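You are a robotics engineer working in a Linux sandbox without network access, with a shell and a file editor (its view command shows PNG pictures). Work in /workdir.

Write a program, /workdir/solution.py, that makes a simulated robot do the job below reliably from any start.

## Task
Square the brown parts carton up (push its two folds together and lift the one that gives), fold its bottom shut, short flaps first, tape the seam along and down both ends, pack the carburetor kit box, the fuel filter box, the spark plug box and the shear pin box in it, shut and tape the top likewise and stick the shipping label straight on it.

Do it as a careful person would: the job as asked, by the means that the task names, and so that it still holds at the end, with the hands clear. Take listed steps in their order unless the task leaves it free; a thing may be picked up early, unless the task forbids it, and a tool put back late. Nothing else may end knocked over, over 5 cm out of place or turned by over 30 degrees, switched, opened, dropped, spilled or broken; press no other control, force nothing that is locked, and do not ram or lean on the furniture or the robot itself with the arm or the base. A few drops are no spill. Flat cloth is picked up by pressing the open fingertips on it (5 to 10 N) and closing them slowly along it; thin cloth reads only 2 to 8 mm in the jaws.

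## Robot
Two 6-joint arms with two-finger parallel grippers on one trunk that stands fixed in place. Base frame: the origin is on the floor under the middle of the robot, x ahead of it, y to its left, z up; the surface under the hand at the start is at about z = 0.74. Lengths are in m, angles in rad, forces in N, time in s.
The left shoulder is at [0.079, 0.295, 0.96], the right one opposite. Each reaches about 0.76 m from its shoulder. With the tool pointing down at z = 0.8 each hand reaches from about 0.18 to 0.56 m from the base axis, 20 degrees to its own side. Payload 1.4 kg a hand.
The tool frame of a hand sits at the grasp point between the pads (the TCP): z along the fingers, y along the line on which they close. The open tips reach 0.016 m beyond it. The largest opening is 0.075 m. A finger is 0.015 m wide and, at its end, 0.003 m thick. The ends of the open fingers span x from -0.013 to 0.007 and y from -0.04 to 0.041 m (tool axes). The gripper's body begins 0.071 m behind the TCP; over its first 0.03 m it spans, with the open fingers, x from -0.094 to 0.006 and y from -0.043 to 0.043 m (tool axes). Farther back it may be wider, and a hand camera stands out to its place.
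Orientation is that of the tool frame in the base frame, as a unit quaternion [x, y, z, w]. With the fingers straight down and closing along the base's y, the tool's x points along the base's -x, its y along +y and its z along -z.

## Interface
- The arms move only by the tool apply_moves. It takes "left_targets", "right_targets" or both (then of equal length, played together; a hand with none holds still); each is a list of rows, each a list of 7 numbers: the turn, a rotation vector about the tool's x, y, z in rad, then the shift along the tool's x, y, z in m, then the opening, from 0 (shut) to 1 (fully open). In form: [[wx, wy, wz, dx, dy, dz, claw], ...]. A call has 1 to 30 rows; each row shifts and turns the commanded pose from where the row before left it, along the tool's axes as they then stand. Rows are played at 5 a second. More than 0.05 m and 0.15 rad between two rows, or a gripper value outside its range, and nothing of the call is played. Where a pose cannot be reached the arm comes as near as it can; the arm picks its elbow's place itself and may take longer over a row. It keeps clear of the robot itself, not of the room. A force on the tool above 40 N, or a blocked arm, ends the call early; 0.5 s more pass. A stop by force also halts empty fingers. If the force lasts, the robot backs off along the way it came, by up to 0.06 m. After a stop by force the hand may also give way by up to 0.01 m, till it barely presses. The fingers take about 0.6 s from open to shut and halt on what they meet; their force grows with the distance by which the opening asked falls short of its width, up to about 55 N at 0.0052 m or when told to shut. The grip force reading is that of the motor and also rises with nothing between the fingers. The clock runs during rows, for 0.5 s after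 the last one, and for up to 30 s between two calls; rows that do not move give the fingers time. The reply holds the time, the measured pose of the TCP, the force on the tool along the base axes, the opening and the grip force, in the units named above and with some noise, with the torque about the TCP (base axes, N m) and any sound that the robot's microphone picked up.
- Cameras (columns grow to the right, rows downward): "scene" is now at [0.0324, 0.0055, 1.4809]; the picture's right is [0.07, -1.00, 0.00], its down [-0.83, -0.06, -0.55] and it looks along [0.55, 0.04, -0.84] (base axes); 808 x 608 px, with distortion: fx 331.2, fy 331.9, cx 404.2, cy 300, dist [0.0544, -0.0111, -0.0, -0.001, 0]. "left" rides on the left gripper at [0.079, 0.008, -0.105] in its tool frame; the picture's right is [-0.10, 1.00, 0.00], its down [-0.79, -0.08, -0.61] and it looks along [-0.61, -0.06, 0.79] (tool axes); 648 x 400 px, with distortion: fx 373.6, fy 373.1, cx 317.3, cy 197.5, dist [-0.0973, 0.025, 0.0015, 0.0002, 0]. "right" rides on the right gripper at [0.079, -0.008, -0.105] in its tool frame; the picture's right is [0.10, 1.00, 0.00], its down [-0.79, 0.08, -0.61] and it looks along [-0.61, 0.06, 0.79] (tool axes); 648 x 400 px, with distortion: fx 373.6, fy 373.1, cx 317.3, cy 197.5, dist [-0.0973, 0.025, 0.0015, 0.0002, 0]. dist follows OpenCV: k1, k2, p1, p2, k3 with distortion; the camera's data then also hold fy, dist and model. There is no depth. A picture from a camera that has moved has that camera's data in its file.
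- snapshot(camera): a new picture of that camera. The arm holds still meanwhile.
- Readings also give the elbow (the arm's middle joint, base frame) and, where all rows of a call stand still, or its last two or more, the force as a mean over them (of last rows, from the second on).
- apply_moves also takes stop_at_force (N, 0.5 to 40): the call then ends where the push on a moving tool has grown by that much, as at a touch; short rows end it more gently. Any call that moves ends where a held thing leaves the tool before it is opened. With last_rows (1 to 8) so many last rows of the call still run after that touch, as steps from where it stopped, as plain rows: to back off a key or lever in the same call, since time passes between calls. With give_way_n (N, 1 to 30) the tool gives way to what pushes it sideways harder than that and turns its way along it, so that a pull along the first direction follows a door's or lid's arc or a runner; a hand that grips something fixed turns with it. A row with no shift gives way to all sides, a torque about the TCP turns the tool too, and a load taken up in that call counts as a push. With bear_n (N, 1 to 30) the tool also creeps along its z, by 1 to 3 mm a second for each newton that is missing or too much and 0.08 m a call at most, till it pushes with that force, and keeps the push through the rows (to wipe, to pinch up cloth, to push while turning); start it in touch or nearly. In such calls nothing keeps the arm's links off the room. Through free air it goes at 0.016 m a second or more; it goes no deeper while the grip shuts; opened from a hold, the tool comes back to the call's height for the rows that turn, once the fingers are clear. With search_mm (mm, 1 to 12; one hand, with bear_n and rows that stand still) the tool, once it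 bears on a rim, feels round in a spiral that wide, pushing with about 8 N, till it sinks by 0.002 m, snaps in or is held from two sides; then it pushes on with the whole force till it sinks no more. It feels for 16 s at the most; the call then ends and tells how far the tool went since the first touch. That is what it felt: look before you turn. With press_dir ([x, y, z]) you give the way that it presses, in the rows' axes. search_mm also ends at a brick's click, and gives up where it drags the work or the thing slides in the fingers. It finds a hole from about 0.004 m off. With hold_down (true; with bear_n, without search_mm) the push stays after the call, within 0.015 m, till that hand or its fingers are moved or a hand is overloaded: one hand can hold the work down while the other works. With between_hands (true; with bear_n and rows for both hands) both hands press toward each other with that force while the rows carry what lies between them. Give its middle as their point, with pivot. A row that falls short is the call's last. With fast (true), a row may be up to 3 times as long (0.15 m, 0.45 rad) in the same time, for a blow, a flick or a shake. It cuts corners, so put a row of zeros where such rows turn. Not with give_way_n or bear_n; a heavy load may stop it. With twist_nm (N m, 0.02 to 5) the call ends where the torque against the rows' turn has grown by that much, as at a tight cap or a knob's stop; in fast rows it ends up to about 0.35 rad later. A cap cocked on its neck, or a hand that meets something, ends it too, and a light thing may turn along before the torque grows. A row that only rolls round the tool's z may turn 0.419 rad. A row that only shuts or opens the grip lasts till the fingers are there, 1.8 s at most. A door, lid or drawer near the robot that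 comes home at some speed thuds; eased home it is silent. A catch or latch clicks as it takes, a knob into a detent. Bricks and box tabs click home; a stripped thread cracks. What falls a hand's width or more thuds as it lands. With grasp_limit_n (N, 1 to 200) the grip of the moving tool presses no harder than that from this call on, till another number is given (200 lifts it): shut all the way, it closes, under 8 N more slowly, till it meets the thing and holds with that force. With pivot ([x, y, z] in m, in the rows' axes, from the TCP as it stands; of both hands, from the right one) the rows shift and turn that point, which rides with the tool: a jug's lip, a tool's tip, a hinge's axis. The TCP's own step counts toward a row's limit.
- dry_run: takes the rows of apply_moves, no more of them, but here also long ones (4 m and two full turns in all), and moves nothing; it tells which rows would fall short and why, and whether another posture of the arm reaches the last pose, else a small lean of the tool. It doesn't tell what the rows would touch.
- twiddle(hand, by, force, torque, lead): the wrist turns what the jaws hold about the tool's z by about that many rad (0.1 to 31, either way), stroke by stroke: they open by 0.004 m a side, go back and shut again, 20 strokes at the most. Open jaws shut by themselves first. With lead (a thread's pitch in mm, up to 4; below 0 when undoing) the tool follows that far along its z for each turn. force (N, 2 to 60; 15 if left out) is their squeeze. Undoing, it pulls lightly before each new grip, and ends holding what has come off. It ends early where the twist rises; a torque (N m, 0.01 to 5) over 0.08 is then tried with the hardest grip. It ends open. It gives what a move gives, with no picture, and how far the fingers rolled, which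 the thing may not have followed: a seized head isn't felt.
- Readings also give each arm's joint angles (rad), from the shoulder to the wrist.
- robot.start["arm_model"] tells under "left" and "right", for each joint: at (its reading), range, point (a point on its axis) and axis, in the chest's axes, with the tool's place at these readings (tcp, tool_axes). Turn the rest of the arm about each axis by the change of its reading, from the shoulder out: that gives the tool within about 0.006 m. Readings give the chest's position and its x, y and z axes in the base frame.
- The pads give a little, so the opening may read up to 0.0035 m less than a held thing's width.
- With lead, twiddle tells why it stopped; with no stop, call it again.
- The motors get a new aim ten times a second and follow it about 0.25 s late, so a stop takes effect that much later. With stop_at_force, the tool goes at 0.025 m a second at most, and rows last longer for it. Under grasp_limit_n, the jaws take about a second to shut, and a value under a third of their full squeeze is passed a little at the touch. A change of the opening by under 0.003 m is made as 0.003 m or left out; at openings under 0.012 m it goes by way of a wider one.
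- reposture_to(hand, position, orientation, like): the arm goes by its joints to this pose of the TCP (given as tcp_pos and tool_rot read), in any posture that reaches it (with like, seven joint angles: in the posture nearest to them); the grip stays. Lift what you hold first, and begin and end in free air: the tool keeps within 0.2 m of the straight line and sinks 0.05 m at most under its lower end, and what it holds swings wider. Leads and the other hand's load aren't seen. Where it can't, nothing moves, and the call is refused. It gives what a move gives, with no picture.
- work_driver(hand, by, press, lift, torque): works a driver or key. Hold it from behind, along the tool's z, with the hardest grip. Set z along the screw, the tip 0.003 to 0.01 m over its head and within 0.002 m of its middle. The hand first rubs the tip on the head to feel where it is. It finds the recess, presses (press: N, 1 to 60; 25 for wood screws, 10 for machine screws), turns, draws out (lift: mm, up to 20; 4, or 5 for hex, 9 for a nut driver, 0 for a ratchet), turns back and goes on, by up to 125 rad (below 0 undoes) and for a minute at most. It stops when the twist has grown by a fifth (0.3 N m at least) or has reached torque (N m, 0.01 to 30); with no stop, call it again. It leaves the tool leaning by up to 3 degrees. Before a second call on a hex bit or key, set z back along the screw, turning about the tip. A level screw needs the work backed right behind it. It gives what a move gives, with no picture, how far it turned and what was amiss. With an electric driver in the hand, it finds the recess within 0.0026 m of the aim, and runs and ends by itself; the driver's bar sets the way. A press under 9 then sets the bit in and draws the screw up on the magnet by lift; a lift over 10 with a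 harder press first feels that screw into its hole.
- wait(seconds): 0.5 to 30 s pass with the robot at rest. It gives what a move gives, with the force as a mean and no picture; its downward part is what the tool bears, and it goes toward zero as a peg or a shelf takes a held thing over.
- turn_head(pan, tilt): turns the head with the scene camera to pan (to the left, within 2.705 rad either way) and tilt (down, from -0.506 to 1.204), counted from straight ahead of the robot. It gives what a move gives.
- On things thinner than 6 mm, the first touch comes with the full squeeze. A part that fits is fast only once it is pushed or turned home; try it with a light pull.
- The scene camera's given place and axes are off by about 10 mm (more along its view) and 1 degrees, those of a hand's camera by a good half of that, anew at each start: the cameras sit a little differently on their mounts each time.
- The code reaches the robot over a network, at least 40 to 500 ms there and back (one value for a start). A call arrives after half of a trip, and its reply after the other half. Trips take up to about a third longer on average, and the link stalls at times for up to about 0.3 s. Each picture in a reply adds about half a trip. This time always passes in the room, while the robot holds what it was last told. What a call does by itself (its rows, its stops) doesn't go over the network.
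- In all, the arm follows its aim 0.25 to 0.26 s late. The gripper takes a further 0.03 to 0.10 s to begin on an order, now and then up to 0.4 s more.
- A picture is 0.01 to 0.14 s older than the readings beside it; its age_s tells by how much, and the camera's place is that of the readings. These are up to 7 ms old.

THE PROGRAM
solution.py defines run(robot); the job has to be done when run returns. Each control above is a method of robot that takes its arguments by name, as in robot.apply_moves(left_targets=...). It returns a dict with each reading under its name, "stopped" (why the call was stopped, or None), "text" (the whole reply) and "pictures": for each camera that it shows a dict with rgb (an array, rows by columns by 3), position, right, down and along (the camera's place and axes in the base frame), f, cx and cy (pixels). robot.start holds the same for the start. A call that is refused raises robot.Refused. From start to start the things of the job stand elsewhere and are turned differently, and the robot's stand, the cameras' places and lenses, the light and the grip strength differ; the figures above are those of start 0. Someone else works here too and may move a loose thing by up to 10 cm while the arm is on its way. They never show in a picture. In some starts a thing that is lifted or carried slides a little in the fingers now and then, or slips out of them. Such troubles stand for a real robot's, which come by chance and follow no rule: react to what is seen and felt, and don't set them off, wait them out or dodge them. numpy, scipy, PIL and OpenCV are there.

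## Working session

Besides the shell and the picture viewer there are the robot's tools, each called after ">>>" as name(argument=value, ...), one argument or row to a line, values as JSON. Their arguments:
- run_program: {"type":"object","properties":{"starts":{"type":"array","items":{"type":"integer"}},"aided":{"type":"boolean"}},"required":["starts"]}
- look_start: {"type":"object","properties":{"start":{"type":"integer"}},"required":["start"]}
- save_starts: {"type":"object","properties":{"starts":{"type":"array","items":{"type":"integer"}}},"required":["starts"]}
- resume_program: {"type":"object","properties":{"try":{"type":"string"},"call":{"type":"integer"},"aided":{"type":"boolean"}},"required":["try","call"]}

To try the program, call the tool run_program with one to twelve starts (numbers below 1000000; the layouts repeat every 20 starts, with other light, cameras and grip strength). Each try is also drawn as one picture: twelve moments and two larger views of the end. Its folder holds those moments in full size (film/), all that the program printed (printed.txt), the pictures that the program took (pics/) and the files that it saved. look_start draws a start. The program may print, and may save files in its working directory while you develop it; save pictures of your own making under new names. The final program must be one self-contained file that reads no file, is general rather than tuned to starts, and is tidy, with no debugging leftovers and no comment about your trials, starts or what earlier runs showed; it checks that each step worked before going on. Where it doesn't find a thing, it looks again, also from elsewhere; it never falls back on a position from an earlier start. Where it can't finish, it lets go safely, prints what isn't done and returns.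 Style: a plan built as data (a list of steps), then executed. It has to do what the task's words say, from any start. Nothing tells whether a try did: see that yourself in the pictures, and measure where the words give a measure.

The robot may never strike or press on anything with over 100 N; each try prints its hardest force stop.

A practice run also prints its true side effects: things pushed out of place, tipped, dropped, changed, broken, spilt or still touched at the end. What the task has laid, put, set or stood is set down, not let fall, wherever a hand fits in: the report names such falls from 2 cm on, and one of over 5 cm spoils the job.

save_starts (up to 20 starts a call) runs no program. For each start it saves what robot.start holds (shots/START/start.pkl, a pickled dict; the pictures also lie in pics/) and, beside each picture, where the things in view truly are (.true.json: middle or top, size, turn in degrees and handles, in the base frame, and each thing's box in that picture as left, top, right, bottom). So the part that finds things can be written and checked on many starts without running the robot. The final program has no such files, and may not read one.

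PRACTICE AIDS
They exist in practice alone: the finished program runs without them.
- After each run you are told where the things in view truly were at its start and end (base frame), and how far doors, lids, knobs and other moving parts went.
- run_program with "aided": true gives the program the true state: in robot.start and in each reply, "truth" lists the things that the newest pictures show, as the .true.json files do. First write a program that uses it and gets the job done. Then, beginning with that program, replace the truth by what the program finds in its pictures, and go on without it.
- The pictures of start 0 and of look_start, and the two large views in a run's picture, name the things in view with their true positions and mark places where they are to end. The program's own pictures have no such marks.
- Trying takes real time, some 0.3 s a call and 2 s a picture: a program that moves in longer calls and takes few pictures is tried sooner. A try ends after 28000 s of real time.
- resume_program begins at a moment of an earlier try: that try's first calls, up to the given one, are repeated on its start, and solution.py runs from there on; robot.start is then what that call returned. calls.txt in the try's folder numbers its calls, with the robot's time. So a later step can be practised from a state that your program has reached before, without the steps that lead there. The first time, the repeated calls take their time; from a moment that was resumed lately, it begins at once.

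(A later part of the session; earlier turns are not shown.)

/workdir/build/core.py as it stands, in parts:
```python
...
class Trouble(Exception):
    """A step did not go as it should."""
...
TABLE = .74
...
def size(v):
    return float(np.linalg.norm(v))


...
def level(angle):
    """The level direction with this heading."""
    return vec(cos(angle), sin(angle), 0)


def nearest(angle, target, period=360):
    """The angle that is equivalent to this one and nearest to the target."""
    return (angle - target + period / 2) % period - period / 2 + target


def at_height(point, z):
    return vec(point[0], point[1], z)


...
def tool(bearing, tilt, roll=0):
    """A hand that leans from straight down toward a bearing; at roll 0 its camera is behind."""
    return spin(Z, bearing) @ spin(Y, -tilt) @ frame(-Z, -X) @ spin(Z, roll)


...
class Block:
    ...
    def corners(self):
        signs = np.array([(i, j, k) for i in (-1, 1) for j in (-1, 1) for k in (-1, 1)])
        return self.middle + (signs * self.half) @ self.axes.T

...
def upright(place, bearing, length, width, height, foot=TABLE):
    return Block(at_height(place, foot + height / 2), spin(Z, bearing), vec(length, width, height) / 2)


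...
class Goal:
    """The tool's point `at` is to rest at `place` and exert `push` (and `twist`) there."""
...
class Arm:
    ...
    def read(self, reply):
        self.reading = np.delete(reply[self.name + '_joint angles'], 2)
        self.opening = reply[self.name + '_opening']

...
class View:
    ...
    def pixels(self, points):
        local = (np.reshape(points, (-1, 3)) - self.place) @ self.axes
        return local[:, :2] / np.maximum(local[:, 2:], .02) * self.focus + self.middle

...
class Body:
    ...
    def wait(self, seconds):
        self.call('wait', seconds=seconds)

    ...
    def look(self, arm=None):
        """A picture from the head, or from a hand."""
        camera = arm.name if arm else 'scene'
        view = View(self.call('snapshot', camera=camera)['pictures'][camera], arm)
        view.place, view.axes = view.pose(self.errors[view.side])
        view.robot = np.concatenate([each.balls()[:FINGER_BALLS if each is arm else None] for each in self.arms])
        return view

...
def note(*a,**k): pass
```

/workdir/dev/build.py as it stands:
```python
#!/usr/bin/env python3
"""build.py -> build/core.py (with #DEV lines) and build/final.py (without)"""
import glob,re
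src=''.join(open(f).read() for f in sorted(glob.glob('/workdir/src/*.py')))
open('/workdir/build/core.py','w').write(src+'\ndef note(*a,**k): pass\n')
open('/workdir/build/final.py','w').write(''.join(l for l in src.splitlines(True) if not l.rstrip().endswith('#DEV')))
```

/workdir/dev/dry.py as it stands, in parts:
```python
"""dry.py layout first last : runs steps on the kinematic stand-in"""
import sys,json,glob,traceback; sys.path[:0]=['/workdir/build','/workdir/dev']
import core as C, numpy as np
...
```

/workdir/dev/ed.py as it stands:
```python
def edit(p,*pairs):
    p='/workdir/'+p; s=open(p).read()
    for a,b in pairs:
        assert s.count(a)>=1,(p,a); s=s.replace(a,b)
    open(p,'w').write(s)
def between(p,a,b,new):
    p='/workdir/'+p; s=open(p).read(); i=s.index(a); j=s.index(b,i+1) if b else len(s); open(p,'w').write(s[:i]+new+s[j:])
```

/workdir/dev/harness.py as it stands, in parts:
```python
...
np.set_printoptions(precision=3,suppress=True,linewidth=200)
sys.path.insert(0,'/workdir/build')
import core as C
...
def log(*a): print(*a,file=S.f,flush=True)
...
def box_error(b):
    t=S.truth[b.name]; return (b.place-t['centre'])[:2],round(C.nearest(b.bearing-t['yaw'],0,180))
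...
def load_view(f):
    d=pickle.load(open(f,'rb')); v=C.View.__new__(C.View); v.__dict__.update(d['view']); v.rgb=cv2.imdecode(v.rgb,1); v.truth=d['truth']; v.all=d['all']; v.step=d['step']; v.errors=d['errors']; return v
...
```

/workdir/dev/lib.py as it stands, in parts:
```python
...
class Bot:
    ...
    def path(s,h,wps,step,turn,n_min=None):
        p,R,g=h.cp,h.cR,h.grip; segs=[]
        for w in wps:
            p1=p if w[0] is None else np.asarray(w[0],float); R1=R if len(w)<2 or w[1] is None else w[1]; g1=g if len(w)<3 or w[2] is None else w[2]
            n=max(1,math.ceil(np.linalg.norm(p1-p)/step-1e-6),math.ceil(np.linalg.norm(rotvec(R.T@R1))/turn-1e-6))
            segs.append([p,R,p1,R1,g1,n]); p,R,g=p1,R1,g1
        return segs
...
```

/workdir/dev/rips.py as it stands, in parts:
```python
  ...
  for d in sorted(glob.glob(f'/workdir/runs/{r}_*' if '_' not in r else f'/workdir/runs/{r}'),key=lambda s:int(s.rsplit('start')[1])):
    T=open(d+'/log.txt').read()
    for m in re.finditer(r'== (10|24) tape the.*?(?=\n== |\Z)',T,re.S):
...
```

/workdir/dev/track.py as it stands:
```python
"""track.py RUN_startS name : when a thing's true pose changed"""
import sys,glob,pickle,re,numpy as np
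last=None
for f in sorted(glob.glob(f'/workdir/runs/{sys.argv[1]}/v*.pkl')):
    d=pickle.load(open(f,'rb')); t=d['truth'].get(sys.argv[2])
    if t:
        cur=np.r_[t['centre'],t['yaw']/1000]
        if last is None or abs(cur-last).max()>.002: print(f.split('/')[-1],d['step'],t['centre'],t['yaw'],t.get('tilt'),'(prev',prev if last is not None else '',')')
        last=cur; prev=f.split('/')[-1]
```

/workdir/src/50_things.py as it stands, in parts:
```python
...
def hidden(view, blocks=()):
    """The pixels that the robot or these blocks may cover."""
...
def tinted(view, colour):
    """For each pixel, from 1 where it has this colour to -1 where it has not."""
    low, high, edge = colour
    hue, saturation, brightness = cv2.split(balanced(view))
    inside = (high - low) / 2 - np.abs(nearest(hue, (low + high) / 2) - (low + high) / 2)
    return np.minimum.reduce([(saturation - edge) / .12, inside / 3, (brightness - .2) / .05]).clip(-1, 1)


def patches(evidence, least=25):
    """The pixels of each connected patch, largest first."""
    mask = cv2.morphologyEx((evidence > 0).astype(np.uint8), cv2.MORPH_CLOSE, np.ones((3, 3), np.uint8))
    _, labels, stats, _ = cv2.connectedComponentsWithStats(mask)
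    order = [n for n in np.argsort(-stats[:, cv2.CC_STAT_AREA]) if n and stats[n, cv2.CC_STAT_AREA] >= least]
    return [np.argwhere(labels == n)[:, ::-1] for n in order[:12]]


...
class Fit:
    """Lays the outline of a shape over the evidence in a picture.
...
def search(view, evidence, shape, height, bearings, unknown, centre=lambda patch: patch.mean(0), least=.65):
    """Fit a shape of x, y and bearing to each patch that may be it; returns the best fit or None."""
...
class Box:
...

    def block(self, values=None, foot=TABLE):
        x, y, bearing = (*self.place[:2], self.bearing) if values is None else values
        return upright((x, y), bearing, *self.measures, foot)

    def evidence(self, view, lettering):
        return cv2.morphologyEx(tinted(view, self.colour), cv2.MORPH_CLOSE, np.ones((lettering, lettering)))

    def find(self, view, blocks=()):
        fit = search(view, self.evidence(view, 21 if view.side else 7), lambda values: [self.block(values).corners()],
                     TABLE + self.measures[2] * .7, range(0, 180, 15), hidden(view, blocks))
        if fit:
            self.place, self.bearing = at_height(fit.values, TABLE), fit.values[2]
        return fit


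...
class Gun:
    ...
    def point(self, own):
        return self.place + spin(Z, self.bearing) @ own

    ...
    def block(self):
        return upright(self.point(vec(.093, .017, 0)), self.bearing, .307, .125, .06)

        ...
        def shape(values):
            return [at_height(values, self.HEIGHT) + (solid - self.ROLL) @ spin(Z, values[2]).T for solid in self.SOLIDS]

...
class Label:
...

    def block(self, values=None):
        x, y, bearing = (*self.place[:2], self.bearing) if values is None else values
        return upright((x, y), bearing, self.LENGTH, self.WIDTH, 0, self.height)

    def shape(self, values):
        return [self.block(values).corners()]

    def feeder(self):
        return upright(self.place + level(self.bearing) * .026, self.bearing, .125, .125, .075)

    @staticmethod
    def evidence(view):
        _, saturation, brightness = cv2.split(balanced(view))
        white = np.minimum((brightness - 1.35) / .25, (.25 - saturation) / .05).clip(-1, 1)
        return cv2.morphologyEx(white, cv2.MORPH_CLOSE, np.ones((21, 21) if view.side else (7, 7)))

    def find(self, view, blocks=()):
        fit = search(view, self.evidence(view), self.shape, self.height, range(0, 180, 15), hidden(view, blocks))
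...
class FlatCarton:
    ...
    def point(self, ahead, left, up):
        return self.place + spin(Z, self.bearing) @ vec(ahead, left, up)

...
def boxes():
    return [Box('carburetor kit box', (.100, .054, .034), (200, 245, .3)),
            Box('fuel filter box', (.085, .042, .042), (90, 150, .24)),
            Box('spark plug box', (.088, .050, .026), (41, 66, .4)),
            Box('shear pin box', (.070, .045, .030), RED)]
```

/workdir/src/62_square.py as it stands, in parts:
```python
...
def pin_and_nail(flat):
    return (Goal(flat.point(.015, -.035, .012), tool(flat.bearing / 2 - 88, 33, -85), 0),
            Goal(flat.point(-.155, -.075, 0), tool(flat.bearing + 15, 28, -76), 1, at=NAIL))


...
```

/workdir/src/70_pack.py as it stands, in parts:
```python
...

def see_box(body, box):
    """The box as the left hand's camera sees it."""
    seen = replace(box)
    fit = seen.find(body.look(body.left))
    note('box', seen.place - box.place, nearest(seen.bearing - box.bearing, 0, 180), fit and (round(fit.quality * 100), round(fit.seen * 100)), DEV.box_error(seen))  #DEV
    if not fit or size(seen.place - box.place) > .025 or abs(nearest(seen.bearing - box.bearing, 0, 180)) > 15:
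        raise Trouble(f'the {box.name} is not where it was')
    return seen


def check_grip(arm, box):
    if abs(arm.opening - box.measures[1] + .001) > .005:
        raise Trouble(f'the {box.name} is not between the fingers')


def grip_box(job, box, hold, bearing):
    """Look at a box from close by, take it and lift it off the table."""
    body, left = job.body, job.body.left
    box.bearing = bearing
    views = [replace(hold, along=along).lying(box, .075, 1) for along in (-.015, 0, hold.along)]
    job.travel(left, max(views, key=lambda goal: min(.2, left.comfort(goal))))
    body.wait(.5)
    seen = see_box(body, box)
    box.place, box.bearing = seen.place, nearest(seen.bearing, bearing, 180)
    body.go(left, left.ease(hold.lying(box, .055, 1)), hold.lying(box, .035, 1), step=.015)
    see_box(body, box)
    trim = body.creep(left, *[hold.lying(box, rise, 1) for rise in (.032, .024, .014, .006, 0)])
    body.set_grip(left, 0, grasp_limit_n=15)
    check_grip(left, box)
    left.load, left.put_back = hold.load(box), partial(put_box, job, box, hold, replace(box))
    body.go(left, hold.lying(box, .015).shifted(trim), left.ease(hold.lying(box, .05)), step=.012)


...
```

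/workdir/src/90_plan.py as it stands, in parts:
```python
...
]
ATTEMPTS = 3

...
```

```bash
cd /workdir; cat dev/ed.py; dev/py <<'E'
from ed import *
edit('src/62_square.py',("Goal(flat.point(.015, -.035, .012), tool(flat.bearing / 2 - 88, 33, -85), 0)","Goal(flat.point(.015, -.03, .012), tool(flat.bearing - 88, 33, -85), 0)"))
edit('src/50_things.py',
("""    def evidence(self, view, lettering):
        return cv2.morphologyEx(tinted(view, self.colour), cv2.MORPH_CLOSE, np.ones((lettering, lettering)))

    def find(self, view, blocks=()):
        fit = search(view, self.evidence(view, 21 if view.side else 7), lambda values: [self.block(values).corners()],
                     TABLE + self.measures[2] * .7, range(0, 180, 15), hidden(view, blocks))
        if fit:
            self.place, self.bearing = at_height(fit.values, TABLE), fit.values[2]
        return fit
""","""    def shape(self, values):
        return [self.block(values).corners()]

    def evidence(self, view):
        return without_lettering(view, tinted(view, self.colour))

    def find(self, view, blocks=()):
        fit = search(view, self.evidence(view), self.shape, TABLE + self.measures[2] * .7, range(0, 180, 15),
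                     hidden(view, blocks))
        if fit:
            self.place, self.bearing = at_height(fit.values, TABLE), fit.values[2]
        return fit
"""),
("""        return cv2.morphologyEx(white, cv2.MORPH_CLOSE, np.ones((21, 21) if view.side else (7, 7)))
""","""        return without_lettering(view, white)
"""),
("""def patches(evidence, least=25):""","""def without_lettering(view, evidence):
    return cv2.morphologyEx(evidence, cv2.MORPH_CLOSE, np.ones((21, 21) if view.side else (7, 7)))


def patches(evidence, least=25):"""),
("""    def block(self, values=None, foot=TABLE):
        x, y, bearing = (*self.place[:2], self.bearing) if values is None else values
        return upright((x, y), bearing, *self.measures, foot)
""","""    def block(self, values=None):
        x, y, bearing = (*self.place[:2], self.bearing) if values is None else values
        return upright((x, y), bearing, *self.measures)
"""))
E
python3 dev/build.py; cat > /tmp/sec.py <<'E'
import sys,glob,re; sys.path[:0]=['/workdir/build','/workdir/dev']
import harness; from core import *
np.set_printoptions(precision=1,suppress=True)
for d in sorted(glob.glob('/workdir/runs/081_*')):
    L=open(d+'/log.txt').read().split('\n'); prev=None; out=[]
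    for i,l in enumerate(L):
        if l.startswith('    box [') and 'look left' in L[i-1]:
            n=int(L[i-1].split()[0][1:]); v=harness.load_view(f'{d}/v{n:03d}_left.pkl')
            if prev and prev[0]==n-2:
                b=prev[1]; f=Fit(v,b.evidence(v),b.shape,[(*b.place[:2],b.bearing)],(.008,.008,8),hidden(v))
                out.append(f"{n}:{b.name[:2]} d{size(f.values[:2]-b.place[:2])*1e3:.0f} a{f.values[2]-b.bearing:.0f} c{f.cover*100:.0f} sp{f.spill*100:.0f} s{f.seen*100:.0f}"+('*' if 'TROUBLE' in ''.join(L[i:i+3]) else ''))
                prev=None
            else:
                cands=[]
                for b in boxes():
                    if b.name in v.step or 'move' in v.step:
                        f=b.find(v)
                        if f: cands.append((size(v.pixels([b.place])[0]-(320,230)),b))
                prev=(n,min(cands,key=lambda c:c[0])[1]) if cands else None
    print(d[-7:],' | '.join(out))
E
dev/py /tmp/sec.py
```

```text
def edit(p,*pairs):
    p='/workdir/'+p; s=open(p).read()
    for a,b in pairs:
        assert s.count(a)>=1,(p,a); s=s.replace(a,b)
    open(p,'w').write(s)
def between(p,a,b,new):
    p='/workdir/'+p; s=open(p).read(); i=s.index(a); j=s.index(b,i+1) if b else len(s); open(p,'w').write(s[:i]+new+s[j:])
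start11 69:ca d6 a-1 c92 sp0 s89 | 91:ca d8 a-0 c93 sp8 s69 | 113:sh d2 a1 c91 sp0 s100 | 440:ca d1 a1 c93 sp0 s44 | 470:fu d5 a-0 c95 sp0 s51 | 500:sp d3 a0 c93 sp0 s100 | 530:sh d4 a1 c90 sp0 s100
start13 69:fu d4 a0 c93 sp0 s97 | 395:ca d1 a-0 c96 sp0 s41 | 425:fu d1 a0 c93 sp0 s57 | 455:sp d1 a1 c96 sp0 s100 | 485:sh d4 a1 c89 sp0 s100
start15 69:sp d7 a-10 c92 sp2 s26 | 91:fu d2 a0 c90 sp0 s62
start16 69:fu d2 a0 c94 sp0 s100 | 91:sp d1 a0 c96 sp3 s100 | 460:ca d1 a-1 c96 sp0 s53 | 490:fu d2 a0 c97 sp0 s64 | 520:sp d2 a1 c94 sp0 s100 | 551:sh d98 a0 c101 sp0 s89* | 563:sh d3 a1 c95 sp0 s100
start17 69:sh d1 a1 c95 sp0 s100 | 89:ca d3 a0 c81 sp0 s89
start18 362:ca d1 a-0 c95 sp0 s41 | 393:fu d5 a1 c90 sp0 s67 | 414:fu d1 a-0 c93 sp0 s59 | 445:sp d4 a-0 c98 sp0 s92 | 466:sp d2 a-0 c94 sp0 s100 | 497:sh d0 a0 c96 sp0 s100 | 518:sh d2 a1 c95 sp0 s100
start19 69:ca d2 a-0 c82 sp0 s100 | 91:fu d4 a2 c87 sp0 s87 | 463:ca d1 a0 c88 sp0 s100 | 484:ca d5 a-1 c94 sp0 s48 | 514:fu d6 a-1 c95 sp0 s64 | 544:sp d4 a-0 c90 sp0 s100 | 574:sh d2 a0 c94 sp0 s100
_start4 359:ca d36 a2 c94 sp0 s33* | 371:ca d4 a-0 c95 sp0 s55 | 401:fu d5 a-0 c93 sp0 s69 | 431:sp d1 a0 c93 sp0 s100 | 461:sh d2 a-1 c92 sp0 s100
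_start8 447:ca d2 a0 c96 sp0 s49 | 477:fu d0 a-1 c95 sp0 s62 | 508:sp d4 a-0 c98 sp0 s99 | 529:sp d2 a0 c95 sp0 s100 | 559:sh d1 a0 c97 sp0 s100
_start9 69:fu d2 a-0 c76 sp0 s41 | 91:fu d2 a0 c101 sp0 s82 | 113:fu d1 a-0 c98 sp0 s93 | 453:ca d86 a29 c0 sp0 s0* | 465:ca d19 a-0 c94 sp0 s24* | 477:ca d23 a-0 c92 sp0 s24*
```

```bash
cd /workdir; python3 dev/views.py 3 .6 - runs/081_start9/v463_left.pkl runs/081_start9/v465_left.pkl runs/081_start9/v453_left.pkl runs/081_start4/v357_left.pkl runs/081_start4/v359_left.pkl runs/081_start13/v395_left.pkl; dev/lg 081_start9 17 17 190 | sed -n 2,22p; dev/lg 081_start4 17 17 190 | sed -n 2,9p
```

```text
== 17 pack the carburetor kit box (call 430, t 792)
#431 look scene >carton [448,-92] -36.4 1.3 [-22.4,1.6,5.6,-3.3] 99 (err [3,1] 1 true -23,-2,1,1)
#432 look scene >carton [447,-92] -36.7 631m [-22.1,0.8,5.2,-3.0] 99 (err [2,1] 0 true -23,-2,1,1)
#433 L 517,15,795 e-2,1,6 o13 | C[489,-30,800]y-37t92 lbf90
#434 R 364,-193,790 e-1,-1,3 o8 | C[446,-94,798]y-37t92 rtf0
#435 L 518,16,772 e-2,0,3 o19 R 363,-194,769 e-1,-2,2 o19 | ltf0
#436 L 509,8,769 e24,31,-3 o74 R 372,-184,769 e-30,-27,-21 o74 | C[444,-98,798]y-35t92 btf3 ftf2
#437 look scene >span 159m
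#438 L 508,10,777 e23,33,-14 o74 R 371,-183,780 e-32,-27,-28 o74 | C[442,-98,808]y-35t91 btf4 ftf3 >span 160m
#439 L 500,25,792 e32,21,-1 o74 R 345,-160,777 e-39,-31,-33 o74 | C[416,-72,801]y-33t90 ftf5 >span 164m
#440 L 468,58,775 e20,25,-15 o74 R 337,-138,781 e-32,-36,-30 o74 | C[408,-52,806]y-34t91 ftf4
#441 look scene | ltf-23 >lag [-1,0,2] [-1,5,0]
#442 L 468,66,769 e21,25,3 o74 R 337,-130,770 e-30,-34,-17 o74 | C[407,-44,798]y-34t91
#443 L 478,72,772 e0,-2,3 o12 R 328,-137,765 e-2,0,-2 o10 | C[406,-44,798]y-33t92 btf0 ftf0
#444 L 471,74,780 e-6,0,-7 o10 R 324,-139,782 e-5,-2,-5 o10
#445 L 261,501,1031 e0,0,1 o75 | rtf-2
#446 R 261,-503,1024 e1,-3,-6 o75
#447 look scene >carton [409,-43] -33.2 1.3 [-23.3,0.7,5.7,-3.6] 99 (err [3,1] 0 true -23,-2,2,2)
#448 look scene >find carburetor kit box ([440,299,740] 856m 93 100)
#449 L 421,299,841 e-5,0,4 o75 | C[446,22,800]y-33t92 rtf0
#451 look left >box [12,0,0] -1.5 (99 100) ([12,1] -1)
== 17 pack the carburetor kit box (call 352, t 579)
#353 look scene >carton [391,-35] -37.4 2.2 [-37.9,-28.6,4.4,0.6] 98 (err [-8,3] 1 true -41,-33,2,1)
#354 look scene >find carburetor kit box ([475,299,740] 117.6 97 100)
#355 L 464,310,840 e-4,-1,3 o75 | C[444,24,795]y-38t90 rtf0
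#357 look left >box [5,5,0] -727m (92 100) ([-6,2] 0)
#358 L 500,271,805 e2,0,9 o75
#359 look left >box [0,0,0] 0m None ([16,-35] -1)
print: Trying to pack the carburetor kit box: the carburetor kit box is not where it was.
```

View /workdir/pics/a.png

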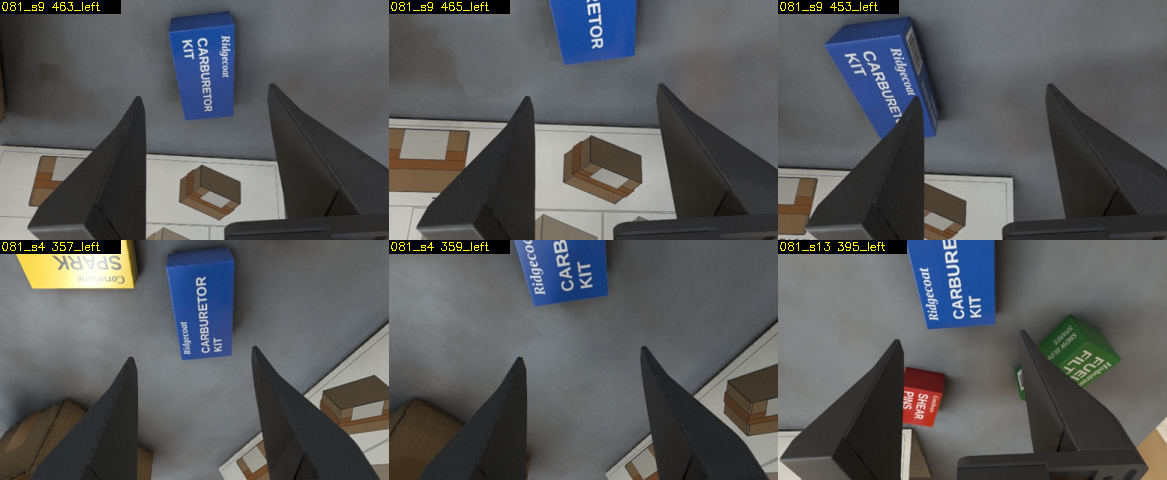

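```bash
cd /workdir; dev/lg 081_start9 17 17 190 | grep -E "^#4(5[1-3]|6[0-5]|7[2-7])"; dev/py dev/track.py 081_start9 "carburetor kit box" | tail -8
```

```text
#451 look left >box [12,0,0] -1.5 (99 100) ([12,1] -1)
#452 L 492,299,804 e1,0,7 o75
#453 look left >box [57,-74,0] -604m (98 79) ([12,1] 0)
#460 look scene >find carburetor kit box ([496,226,740] 516m 93 100)
#461 L 475,223,843 e-7,-2,6 o75 | bbf90 rtf0
#463 look left >box [13,-1,0] -1.7 (98 100) ([12,1] 0)
#464 L 546,219,804 e-1,-4,6 o75 | bbf0
#465 look left >box [0,0,0] 0m None ([12,1] 0)
#472 look scene >find carburetor kit box ([496,226,740] 444m 93 100)
#473 L 479,227,844 e-2,1,7 o75
#475 look left >box [12,0,0] -1.4 (94 100) ([10,1] 0)
#476 L 544,219,800 e-2,-4,3 o75 | rtf0
#477 look left >box [0,0,0] 0m None ([10,1] 0)
v004_scene.pkl look round [0.454, 0.253, 0.757] -48.0 0 (prev  )
v085_scene.pkl move the boxes out of the way [0.44, 0.298, 0.757] 0.0 0 (prev v069_left.pkl )
v453_left.pkl pack the carburetor kit box [0.497, 0.224, 0.757] -1.0 0 (prev v451_left.pkl )
```

```bash
cd /workdir; cat > /tmp/sec.py <<'E'
import sys,glob,re; sys.path[:0]=['/workdir/build','/workdir/dev']
import harness; from core import *
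np.set_printoptions(precision=3,suppress=True)
for d,ns in (('081_start9',(451,463,465,475,477)),('081_start13',(393,395)),('081_start4',(369,371))):
    for n in ns:
        v=harness.load_view(f'/workdir/runs/{d}/v{n}_left.pkl'); b=boxes()[0]; t=v.all[b.name]
        f=Fit(v,b.evidence(v),b.shape,[(*t['centre'][:2],t['yaw'])],(.008,.008,8),hidden(v))
        print(d,n,f.values-(*t['centre'][:2],t['yaw']),round(f.cover,2),round(f.seen,2),v.place,v.axes[:,2],[k for k in vars(v)][:0])
v=harness.load_view('/workdir/runs/081_start9/v465_left.pkl'); print(v.errors[1].round(3)); print({k:x for k,x in vars(v).items() if k in('reading','torque','q')})
E
dev/py /tmp/sec.py; sed -n 1,75p src/30_camera.py
```

```text
081_start9 451 [ 0.012  0.001 -0.64 ] 0.99 1.0 [0.34  0.302 0.956] [ 0.652 -0.088 -0.753] []
081_start9 463 [ 0.011  0.001 -0.203] 0.98 1.0 [0.394 0.227 0.959] [ 0.654 -0.091 -0.751] []
081_start9 465 [-0.007  0.005 -0.386] 0.93 0.21 [0.464 0.225 0.917] [ 0.663 -0.104 -0.742] []
081_start9 475 [ 0.011  0.001 -0.026] 0.98 1.0 [0.398 0.23  0.959] [ 0.655 -0.093 -0.75 ] []
081_start9 477 [-0.012  0.006 -0.584] 0.92 0.19 [0.464 0.224 0.914] [ 0.655 -0.1   -0.749] []
081_start13 393 [-0.013  0.006  0.176] 0.97 0.92 [0.277 0.382 0.954] [ 0.661 -0.005 -0.751] []
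081_start13 395 [-0.012  0.006 -0.253] 0.96 0.42 [0.328 0.39  0.917] [ 0.663 -0.011 -0.749] []
081_start4 369 [-0.006  0.002  0.968] 0.93 1.0 [0.389 0.462 0.947] [ 0.26  -0.601 -0.756] []
081_start4 371 [-0.007  0.006  0.692] 0.95 0.55 [0.425 0.422 0.912] [ 0.268 -0.602 -0.752] []
[-0.005  0.004  0.004 -0.006 -0.026  0.037  0.013 -0.01   0.009 -0.072  0.035  0.015  0.001  0.001  0.     0.007  0.013  0.018]
{'reading': array([0.14 , 1.206, 0.56 , 1.37 , 1.539, 0.119])}
# ---------------------------------------------------------------------------------------------
# Cameras, and their calibration together with the arms
# ---------------------------------------------------------------------------------------------

class View:
    """An undistorted picture, with the camera's pose as it was read and as it truly was."""

    def __init__(self, picture, arm=None):
        self.focus, self.middle = vec(picture['f'], picture['fy']), vec(picture['cx'], picture['cy'])
        lens = np.r_[np.c_[np.diag(self.focus), self.middle], [Z]]
        straight = cv2.initUndistortRectifyMap(lens, np.array(picture['dist'], float), None, lens,
                                               picture['rgb'].shape[1::-1], cv2.CV_32FC1)
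        self.rgb = cv2.remap(picture['rgb'], *straight, cv2.INTER_CUBIC)
        self.robot = np.zeros((0, 4))
        self.told = np.array(picture['position']), np.c_[picture['right'], picture['down'], picture['along']]
        self.place, self.axes = self.told
        self.side = arm.side if arm else 0
        if arm:
            self.reading = arm.reading
            self.strain = weight_torque(arm.side, arm.reading) - arm.torque()
            self.hand = chain(arm.side, arm.reading)[:2]

    def pose(self, errors):
        """The true pose, given the mount's shift and turn and the joints' offsets and flex."""
        place, axes = self.told
        if self.side:
            point, turn = chain(self.side, self.reading + errors[6:12] + errors[12:18] * self.strain)[:2]
            change = turn @ self.hand[1].T
            place, axes = point + change @ (place - self.hand[0]), change @ axes
        return place + axes @ errors[:3], axes @ from_rotvec(errors[3:6])

    def pixels(self, points):
        local = (np.reshape(points, (-1, 3)) - self.place) @ self.axes
        return local[:, :2] / np.maximum(local[:, 2:], .02) * self.focus + self.middle

    def slopes(self, pixels):
        return (np.reshape(pixels, (-1, 2)) - self.middle) / self.focus

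    def on_level(self, pixels, z):
        """Where the rays of these pixels meet the level plane at height z."""
        slopes = self.slopes(pixels)
        rays = np.c_[slopes, np.ones(len(slopes))] @ self.axes.T
        return self.place + rays * (z - self.place[2]) / np.minimum(rays[:, 2:], -.01)


def features(view):
    grey = cv2.cvtColor(view.rgb, cv2.COLOR_RGB2GRAY)
    keys, looks = cv2.SIFT_create(1500, contrastThreshold=.02).detectAndCompute(grey, None)
    if len(keys) < 10:
        return np.zeros((0, 2)), np.zeros((0, 128), np.float32)
    return view.slopes(np.array([key.pt for key in keys]) - .25), np.sqrt(looks / looks.sum(1, keepdims=True))


def matches(first, second):
    """Index pairs of the features that two pictures share."""
    (slopes_a, looks_a), (slopes_b, looks_b) = first, second
    if min(len(looks_a), len(looks_b)) < 10:
        return []
    unlike = 1 - looks_a @ looks_b.T
    rows, best = np.arange(len(unlike)), unlike.argmin(1)
    two = np.partition(unlike, 1, axis=1)
    moved = np.linalg.norm(slopes_a - slopes_b[best], axis=1) > .007
    rows = rows[(unlike.argmin(0)[best] == rows) & (two[:, 0] < .6 * two[:, 1]) & moved]
    if len(rows) < 10:
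        return []
    _, fits = cv2.findEssentialMat(slopes_a[rows], slopes_b[best[rows]], np.eye(3), cv2.RANSAC, .999, .003)
    if fits is None or fits.sum() < 10:
        return []
    rows = rows[fits.ravel() > 0]
    return list(zip(rows, best[rows]))


def sightings(views):
    """Marks that show in several views: for each sighting its mark, its view and its slopes."""
    found = [features(view) for view in views]
```

```bash
cd /workdir; dev/py <<'E'
from ed import *
edit('src/50_things.py',
("""            self.place, self.bearing = at_height(fit.values, TABLE), fit.values[2]
        return fit


@dataclass(eq=False)
class Gun:""","""            self.place, self.bearing = at_height(fit.values, TABLE), fit.values[2]
        return fit

    def refine(self, view):
        \"\"\"Fit it again, near where it is thought to be; a small part of it in view will do.\"\"\"
        fit = Fit(view, self.evidence(view), self.shape, [(*self.place[:2], self.bearing)], (.008, .008, 5), hidden(view))
        self.place, self.bearing = at_height(fit.values, TABLE), fit.values[2]
        return fit if fit.seen > .1 and fit.cover - fit.spill > .6 else None


@dataclass(eq=False)
class Gun:"""))
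between('src/70_pack.py','def see_box','def check_grip','''def see_box(body, box, find):
    """Where the left hand's camera sees a box, and its bearing."""
    body.wait(.5)
    seen = replace(box)
    fit = find(seen, body.look(body.left))
    bearing = nearest(seen.bearing, box.bearing, 180)
    note('box', seen.place - box.place, float(bearing - box.bearing), fit and (round(fit.cover * 100), round(fit.seen * 100)), DEV.box_error(seen))  #DEV
    if not fit or size(seen.place - box.place) > .027 or abs(bearing - box.bearing) > 15:
        raise Trouble(f'the {box.name} is not where it was')
    return seen.place, bearing


''')
edit('src/70_pack.py',
("""    body.wait(.5)
    seen = see_box(body, box)
    box.place, box.bearing = seen.place, nearest(seen.bearing, bearing, 180)
""","""    box.place, box.bearing = see_box(body, box, Box.find)
"""),
("""    see_box(body, box)
    trim""","""    shift, lengthwise = see_box(body, box, Box.refine)[0] - box.place, level(box.bearing)
    box.place = box.place + shift - lengthwise * (shift @ lengthwise) / 2
    trim"""))
edit('src/90_plan.py',("ATTEMPTS = 3","ATTEMPTS = 4"))
E
dev/lg 081_start16 9 11 210 | head -70
```

```text
### 081_start16
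== 9 take the tape gun for the bottom (call 253, t 443)
#254 look scene >carton [410,-49] -32.4 -3.4 [96.8,96.6,57.2,49.1] 94 (err [-7,-12] 0 true 89,89,53,53)
#255 look scene >find tape gun ([311,-331,769] -89.3 80 100)
#256 R 312,-380,817 e0,0,0 o60
#257 look scene >confirm tape gun ([6,2,0] 2.6 76 41)
#258 R 313,-380,777 e1,0,0 o60
#259 R 313,-379,746 e1,1,-1 o60 | rbf0
#260 R 310,-379,746 e-1,1,-1 o22
#261 R 306,-380,784 e-12,9,-19 o22 | rbf89 >gun [-8,25,4]
== 10 tape the bottom (call 262, t 456)
#263 L 348,-7,1017 e-3,4,1 o75 | fbf53 btf0 lw0
#264 L 347,-4,930 e29,-27,45 o75 | bbf87 btf2 fbf82 lbf90 rbf90
#265 L 343,-13,927 e30,-39,52 o29 | C[420,-34,869]y148t90 bbf90 fbf90 btf0 >straddle [-6,-5,2]
#266 look scene | ftf4 lw88
#267 R 570,-122,1133 e6,0,-55 o22
#268 L 343,-13,926 e30,-39,52 o29 R 569,-125,1058 e-4,-1,-35 o22 >roller [150,1,-50] [153,2,-33] -1m
#269 L 344,-14,927 e30,-39,52 o29 R 551,-113,1046 e0,-2,-45 o22 >roller [125,-2,-61] [131,-4,-43] 1m
#270 R 544,-106,1044 e1,-2,-47 o22 heard: rip >roller [116,0,-64] [122,-1,-46] 1m
#271 R 541,-104,1046 e6,-6,-43 o22 >roller [116,2,-61] [121,1,-43] -0m
#272 R 535,-103,1052 e10,-10,-38 o22 >roller [117,2,-57] [120,-1,-39] -1m
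#273 L 343,-12,927 e9,-21,41 o29 R 544,-109,1057 e35,-27,-1 o22 heard: rip >roller [126,1,-51] [120,-4,-36] -2m
#274 R 546,-113,1059 e34,-27,-10 o22 >roller [122,-3,-48] [121,-8,-34] 0m
#275 R 546,-112,1063 e35,-30,-17 o22 >roller [121,-3,-44] [122,-8,-31] 2m
#276 R 545,-110,1066 e37,-31,-25 o22 >roller [122,-4,-42] [121,-9,-28] 5m
#277 R 544,-104,1078 e38,-31,-24 o22 heard: rip >roller [121,1,-30] [121,-3,-15] 4m
#278 R 542,-103,1084 e38,-29,-24 o22 >roller [122,1,-24] [121,-3,-11] 4m
#279 R 539,-102,1091 e38,-29,-23 o22 >roller [122,1,-18] [121,-5,-4] 3m
#280 L 343,-13,927 e10,-22,42 o29 R 533,-96,1105 e30,-22,-17 o22 heard: rip >roller [115,5,-4] [112,-1,10] -1m
#281 L 344,-13,927 e12,-24,43 o29 R 500,-73,1104 e4,1,-25 o22 >roller [50,-1,-1] [54,-5,14] 0m
#282 L 343,-14,927 e27,-36,50 o29 R 455,-51,1111 e5,0,16 o22 heard: rip >roller [36,-5,2] [37,-12,14] 3m >bias [-1,0,-11]
#283 look scene
#284 L 344,-14,927 e27,-36,50 o29 R 478,-59,1110 e-4,7,25 o22 heard: rip >roller [59,5,12] [60,1,14] -0m
#285 R 470,-57,1111 e6,3,27 o22 >roller [56,4,12] [59,-3,14] -3m
#286 R 452,-50,1112 e10,0,28 o22 heard: rip >roller [42,0,13] [44,-6,14] -4m
#287 R 431,-38,1112 e10,-1,28 o22 heard: rip >roller [20,0,13] [21,-9,14] -4m
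#288 L 411,153,987 e-4,0,-1 o29
#289 R 401,-18,1113 e8,1,30 o22 heard: rip | C[420,-35,869]y148t90 ftf3 >roller [-13,2,15] [-12,-7,14] -5m
#290 R 365,4,1113 e8,2,31 o22 heard: rip >roller [-44,1,16] [-42,-8,14] -6m
#291 R 314,35,1108 e6,2,31 o22 heard: rip | C[420,-36,869]y148t90 >roller [-73,3,17] [-74,-8,14] -7m
#292 R 269,60,1094 e8,-2,25 o22 heard: rip >roller [-89,0,17] [-94,-9,14] -7m
#293 look scene
#294 L 461,-80,942 e0,1,-7 o75
#295 L 457,-80,927 e14,-24,56 o75 | C[418,-36,869]y148t90
#296 L 457,-80,927 e14,-24,57 o75 R 244,75,1077 e4,-1,13 o22 >roller [-94,-4,17] [-100,-12,12] -4m
#297 R 244,77,1077 e6,-4,8 o22 | ftf2 >roller [-95,-4,17] [-99,-12,13] -1m
#298 R 242,81,1076 e6,-5,7 o22 >roller [-97,-4,17] [-102,-11,13] 1m
#299 R 239,85,1074 e6,-5,1 o22 >roller [-101,-2,16] [-106,-10,13] 3m
#300 R 230,95,1061 e1,0,-18 o22 >roller [-120,-2,-2] [-127,-10,-6] 4m
#301 R 223,103,1047 e0,1,-27 o22 >roller [-128,6,-14] [-133,-2,-17] -0m
#302 L 453,-81,928 e23,-27,60 o75 R 226,95,1043 e-11,11,-25 o22 | C[419,-37,869]y148t90 >roller [-118,-1,-15] [-125,-8,-17] 0m
#303 L 445,-80,929 e29,-30,65 o75 R 231,91,1042 e-20,22,-18 o22 heard: rip | C[424,-46,872]y151t90 >roller [-108,-6,-12] [-123,-1,-14] 4m
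#304 L 444,-80,930 e29,-30,65 o75 R 232,92,1032 e-21,18,-14 o22 | C[424,-46,872]y150t90 >roller [-108,-3,-23] [-123,-1,-24] 6m
#305 R 232,94,1018 e-22,19,-16 o22 heard: rip | C[424,-45,872]y150t90 >roller [-109,-2,-37] [-123,1,-37] 8m
#306 L 445,-80,929 e29,-30,65 o75 R 234,95,1009 e-21,19,-15 o22 | C[425,-45,872]y150t90 >roller [-108,0,-46] [-123,2,-47] 8m
#307 L 447,-80,928 e25,-28,61 o75 R 259,79,1014 e-11,10,-34 o22 | C[434,-54,869]y152t90 ftf0 >roller [-94,-4,-52] [-124,8,-54] 11m
#308 R 277,70,1027 e-15,10,-40 o22 heard: snap | C[436,-54,869]y151t90 >roller [-96,-1,-52] [-125,8,-52] 11m
#309 L 447,-79,928 e25,-28,61 o75 R 297,60,1039 e-17,12,-44 o22 | C[438,-52,869]y150t90 >roller [-98,5,-51] [-128,10,-50] 7m
#310 L 454,-81,928 e12,-24,57 o75 R 251,87,1042 e-1,-2,-42 o22 >roller [-150,6,-48] [-179,9,-49] 3m
#311 L 482,-28,994 e-4,3,4 o75
#312 L 261,502,1029 e1,1,-1 o75
#313 R 260,79,1149 e0,5,-48 o22 >roller [-157,5,54] [-188,7,53] -1m
#314 look scene
== 11 lay the gun down and check the bottom tape (call 315, t 552)
#316 R 308,-375,798 e-9,10,-10 o22 | fbf0
#317 R 306,-377,747 e-4,-1,2 o22 | rbf0
#318 R 309,-376,746 e-2,0,0 o60
#319 R 302,-378,828 e-4,-1,-9 o60 | rbf90
#320 R 259,-500,1024 e-1,0,-5 o75
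#321 look scene >carton [430,-65] -30.5 -3.5 [89.4,94.7,95.1,96.9] 96 (err [-8,-12] 0 true 90,90,90,90) >tape [35,35,35,33,34,34,34,34,35,37,31,25,23]
```

```bash
cd /workdir; dev/lg 081_start16 24 24 170 | sed -n 2,30p; dev/lg 081_start8 24 24 170 | sed -n 6,22p; cat dev/rips.py
```

```text
TROUBLE 16 Trouble('the near flap does not stay out of the way')
@ spread_short_flaps:2076 < carry_out:2335
TROUBLE 16 Trouble('the near flap does not stay out of the way')
@ spread_short_flaps:2076 < carry_out:2335
TROUBLE 20 Trouble('the shear pin box is not where it was')
@ see_box:1988 < grip_box:2007 < move_box:2050 < pack:2085 < carry_out:2335
== 24 tape the top (call 655, t 1167)
#656 L 371,2,948 e2,0,4 o75 | ftf53 lbf90 lw88 bbf0 rbf0
#657 L 365,8,858 e36,-32,42 o75 | btf86 fbf90 ftf82 ltf90 rtf90
#658 L 361,1,852 e37,-43,48 o30 | bbf90 btf90 ftf90 fbf0 >straddle [-5,-6,-1]
#659 look scene
#660 R 574,-132,1075 e-1,-4,-45 o22
#661 L 361,1,852 e38,-43,48 o30 R 580,-128,983 e-4,1,-37 o22 >roller [150,3,-52] [156,24,-35] -2m
#662 L 361,0,852 e37,-43,48 o30 R 560,-118,969 e-2,-1,-49 o22 >roller [126,-3,-65] [132,17,-49] 1m
#663 L 361,0,852 e38,-43,48 o30 R 552,-109,970 e-2,-3,-50 o22 >roller [114,-3,-65] [120,18,-50] 3m
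#664 R 549,-104,976 e2,-7,-44 o22 >roller [112,2,-59] [121,21,-44] 1m
#665 R 543,-104,978 e6,-12,-41 o22 >roller [113,1,-58] [120,19,-42] 0m
#666 L 362,3,852 e14,-21,35 o30 R 551,-109,984 e33,-31,-3 o22 >roller [127,3,-52] [121,19,-39] -2m
#667 R 553,-111,984 e32,-28,-11 o22 >roller [122,1,-51] [121,18,-38] -3m
#668 L 361,3,851 e14,-21,35 o30 R 553,-112,988 e34,-29,-17 o22 heard: rip >roller [122,-3,-47] [120,14,-34] -0m
#669 R 550,-110,999 e33,-32,-19 o22 >roller [122,-3,-36] [122,14,-24] 2m
#670 R 548,-106,1009 e34,-31,-21 o22 heard: rip >roller [123,-1,-27] [120,15,-14] 2m
#671 R 546,-104,1015 e33,-32,-20 o22 >roller [122,0,-21] [119,16,-8] 2m
#672 R 545,-103,1019 e33,-32,-22 o22 >roller [123,-1,-17] [119,16,-5] 3m
#673 L 361,2,852 e16,-23,36 o30 R 521,-73,1036 e11,-6,-15 o22 >roller [69,8,2] [68,25,13] -3m
print: Trying to tape the top: the tape does not take on the far end.
TROUBLE 24 Trouble('the tape does not take on the far end')
@ far_end:1776 < tape:1827 < carry_out:2335
#674 look scene
TROUBLE 22 Trouble('the long flap catches on the short ones')
@ fold_long_flaps:1597 < carry_out:2335
TROUBLE 22 Trouble('the long flap catches on the short ones')
@ fold_long_flaps:1597 < carry_out:2335
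== 24 tape the top (call 731, t 1154)
#732 L 368,40,947 e3,2,4 o75 | ftf53 lbf90 ltf89 lw88 bbf0 rbf0
#733 L 364,43,859 e38,-29,43 o74 | btf84 ftf84 ltf90
#734 L 366,42,854 e45,-34,50 o29 | btf90 ftf90 >straddle [-3,4,0]
#735 look scene
#736 R 564,-114,1075 e0,-7,-46 o22
#737 L 366,42,854 e45,-34,50 o29 R 564,-112,989 e-7,-4,-35 o22 >roller [152,0,-47] [163,4,-39] 0m
#738 R 547,-98,976 e-6,-7,-47 o22 >roller [126,-5,-59] [138,-1,-51] 4m
#739 R 541,-87,975 e-5,-6,-48 o22 >roller [114,-1,-59] [127,5,-52] 4m
#740 R 535,-81,977 e-3,-8,-47 o22 >roller [107,1,-58] [121,5,-51] 4m
#741 R 531,-78,981 e1,-13,-43 o22 >roller [108,3,-55] [121,7,-47] 2m
#742 L 365,43,852 e21,-13,34 o29 R 534,-85,985 e25,-36,-10 o22 heard: rip >roller [129,1,-51] [121,4,-45] 1m
#743 R 536,-86,989 e24,-33,-16 o22 >roller [121,-1,-47] [121,3,-41] 2m
import sys,glob,re
for r in sys.argv[1].split(','):
  for d in sorted(glob.glob(f'/workdir/runs/{r}_*' if '_' not in r else f'/workdir/runs/{r}'),key=lambda s:int(s.rsplit('start')[1])):
    T=open(d+'/log.txt').read()
    for m in re.finditer(r'== (10|24) tape the.*?(?=\n== |\Z)',T,re.S):
        t=m.group(); out=[]
        for c in re.finditer(r'(#\d+ [^\n]*)\n(?:    GAP[^\n]*\n)*    roller \[(\S+)\] (\[(\S+)\]|None)',t):
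            p=list(map(int,(c.group(4) or c.group(2)).split(','))); h=re.search(r'heard: ([a-z, ]+)',c.group(1)); h=''.join(w.strip()[0] for w in h.group(1).split(',')).upper() if h else ''
            if p[0]>105 and p[0]<127 and p[2]<5: out.append(f'{p[2]}{h}')
            elif p[0]<-108 and p[2]<5: out.append(f'n{p[2]}{h}')
            elif h: out.append(f'|{h}')
        print(d.split('/')[-1][:3],d.rsplit('start')[1],m.group(1),' '.join(out)[:175],'TROUBLE' if 'TROUBLE' in t else '')
```

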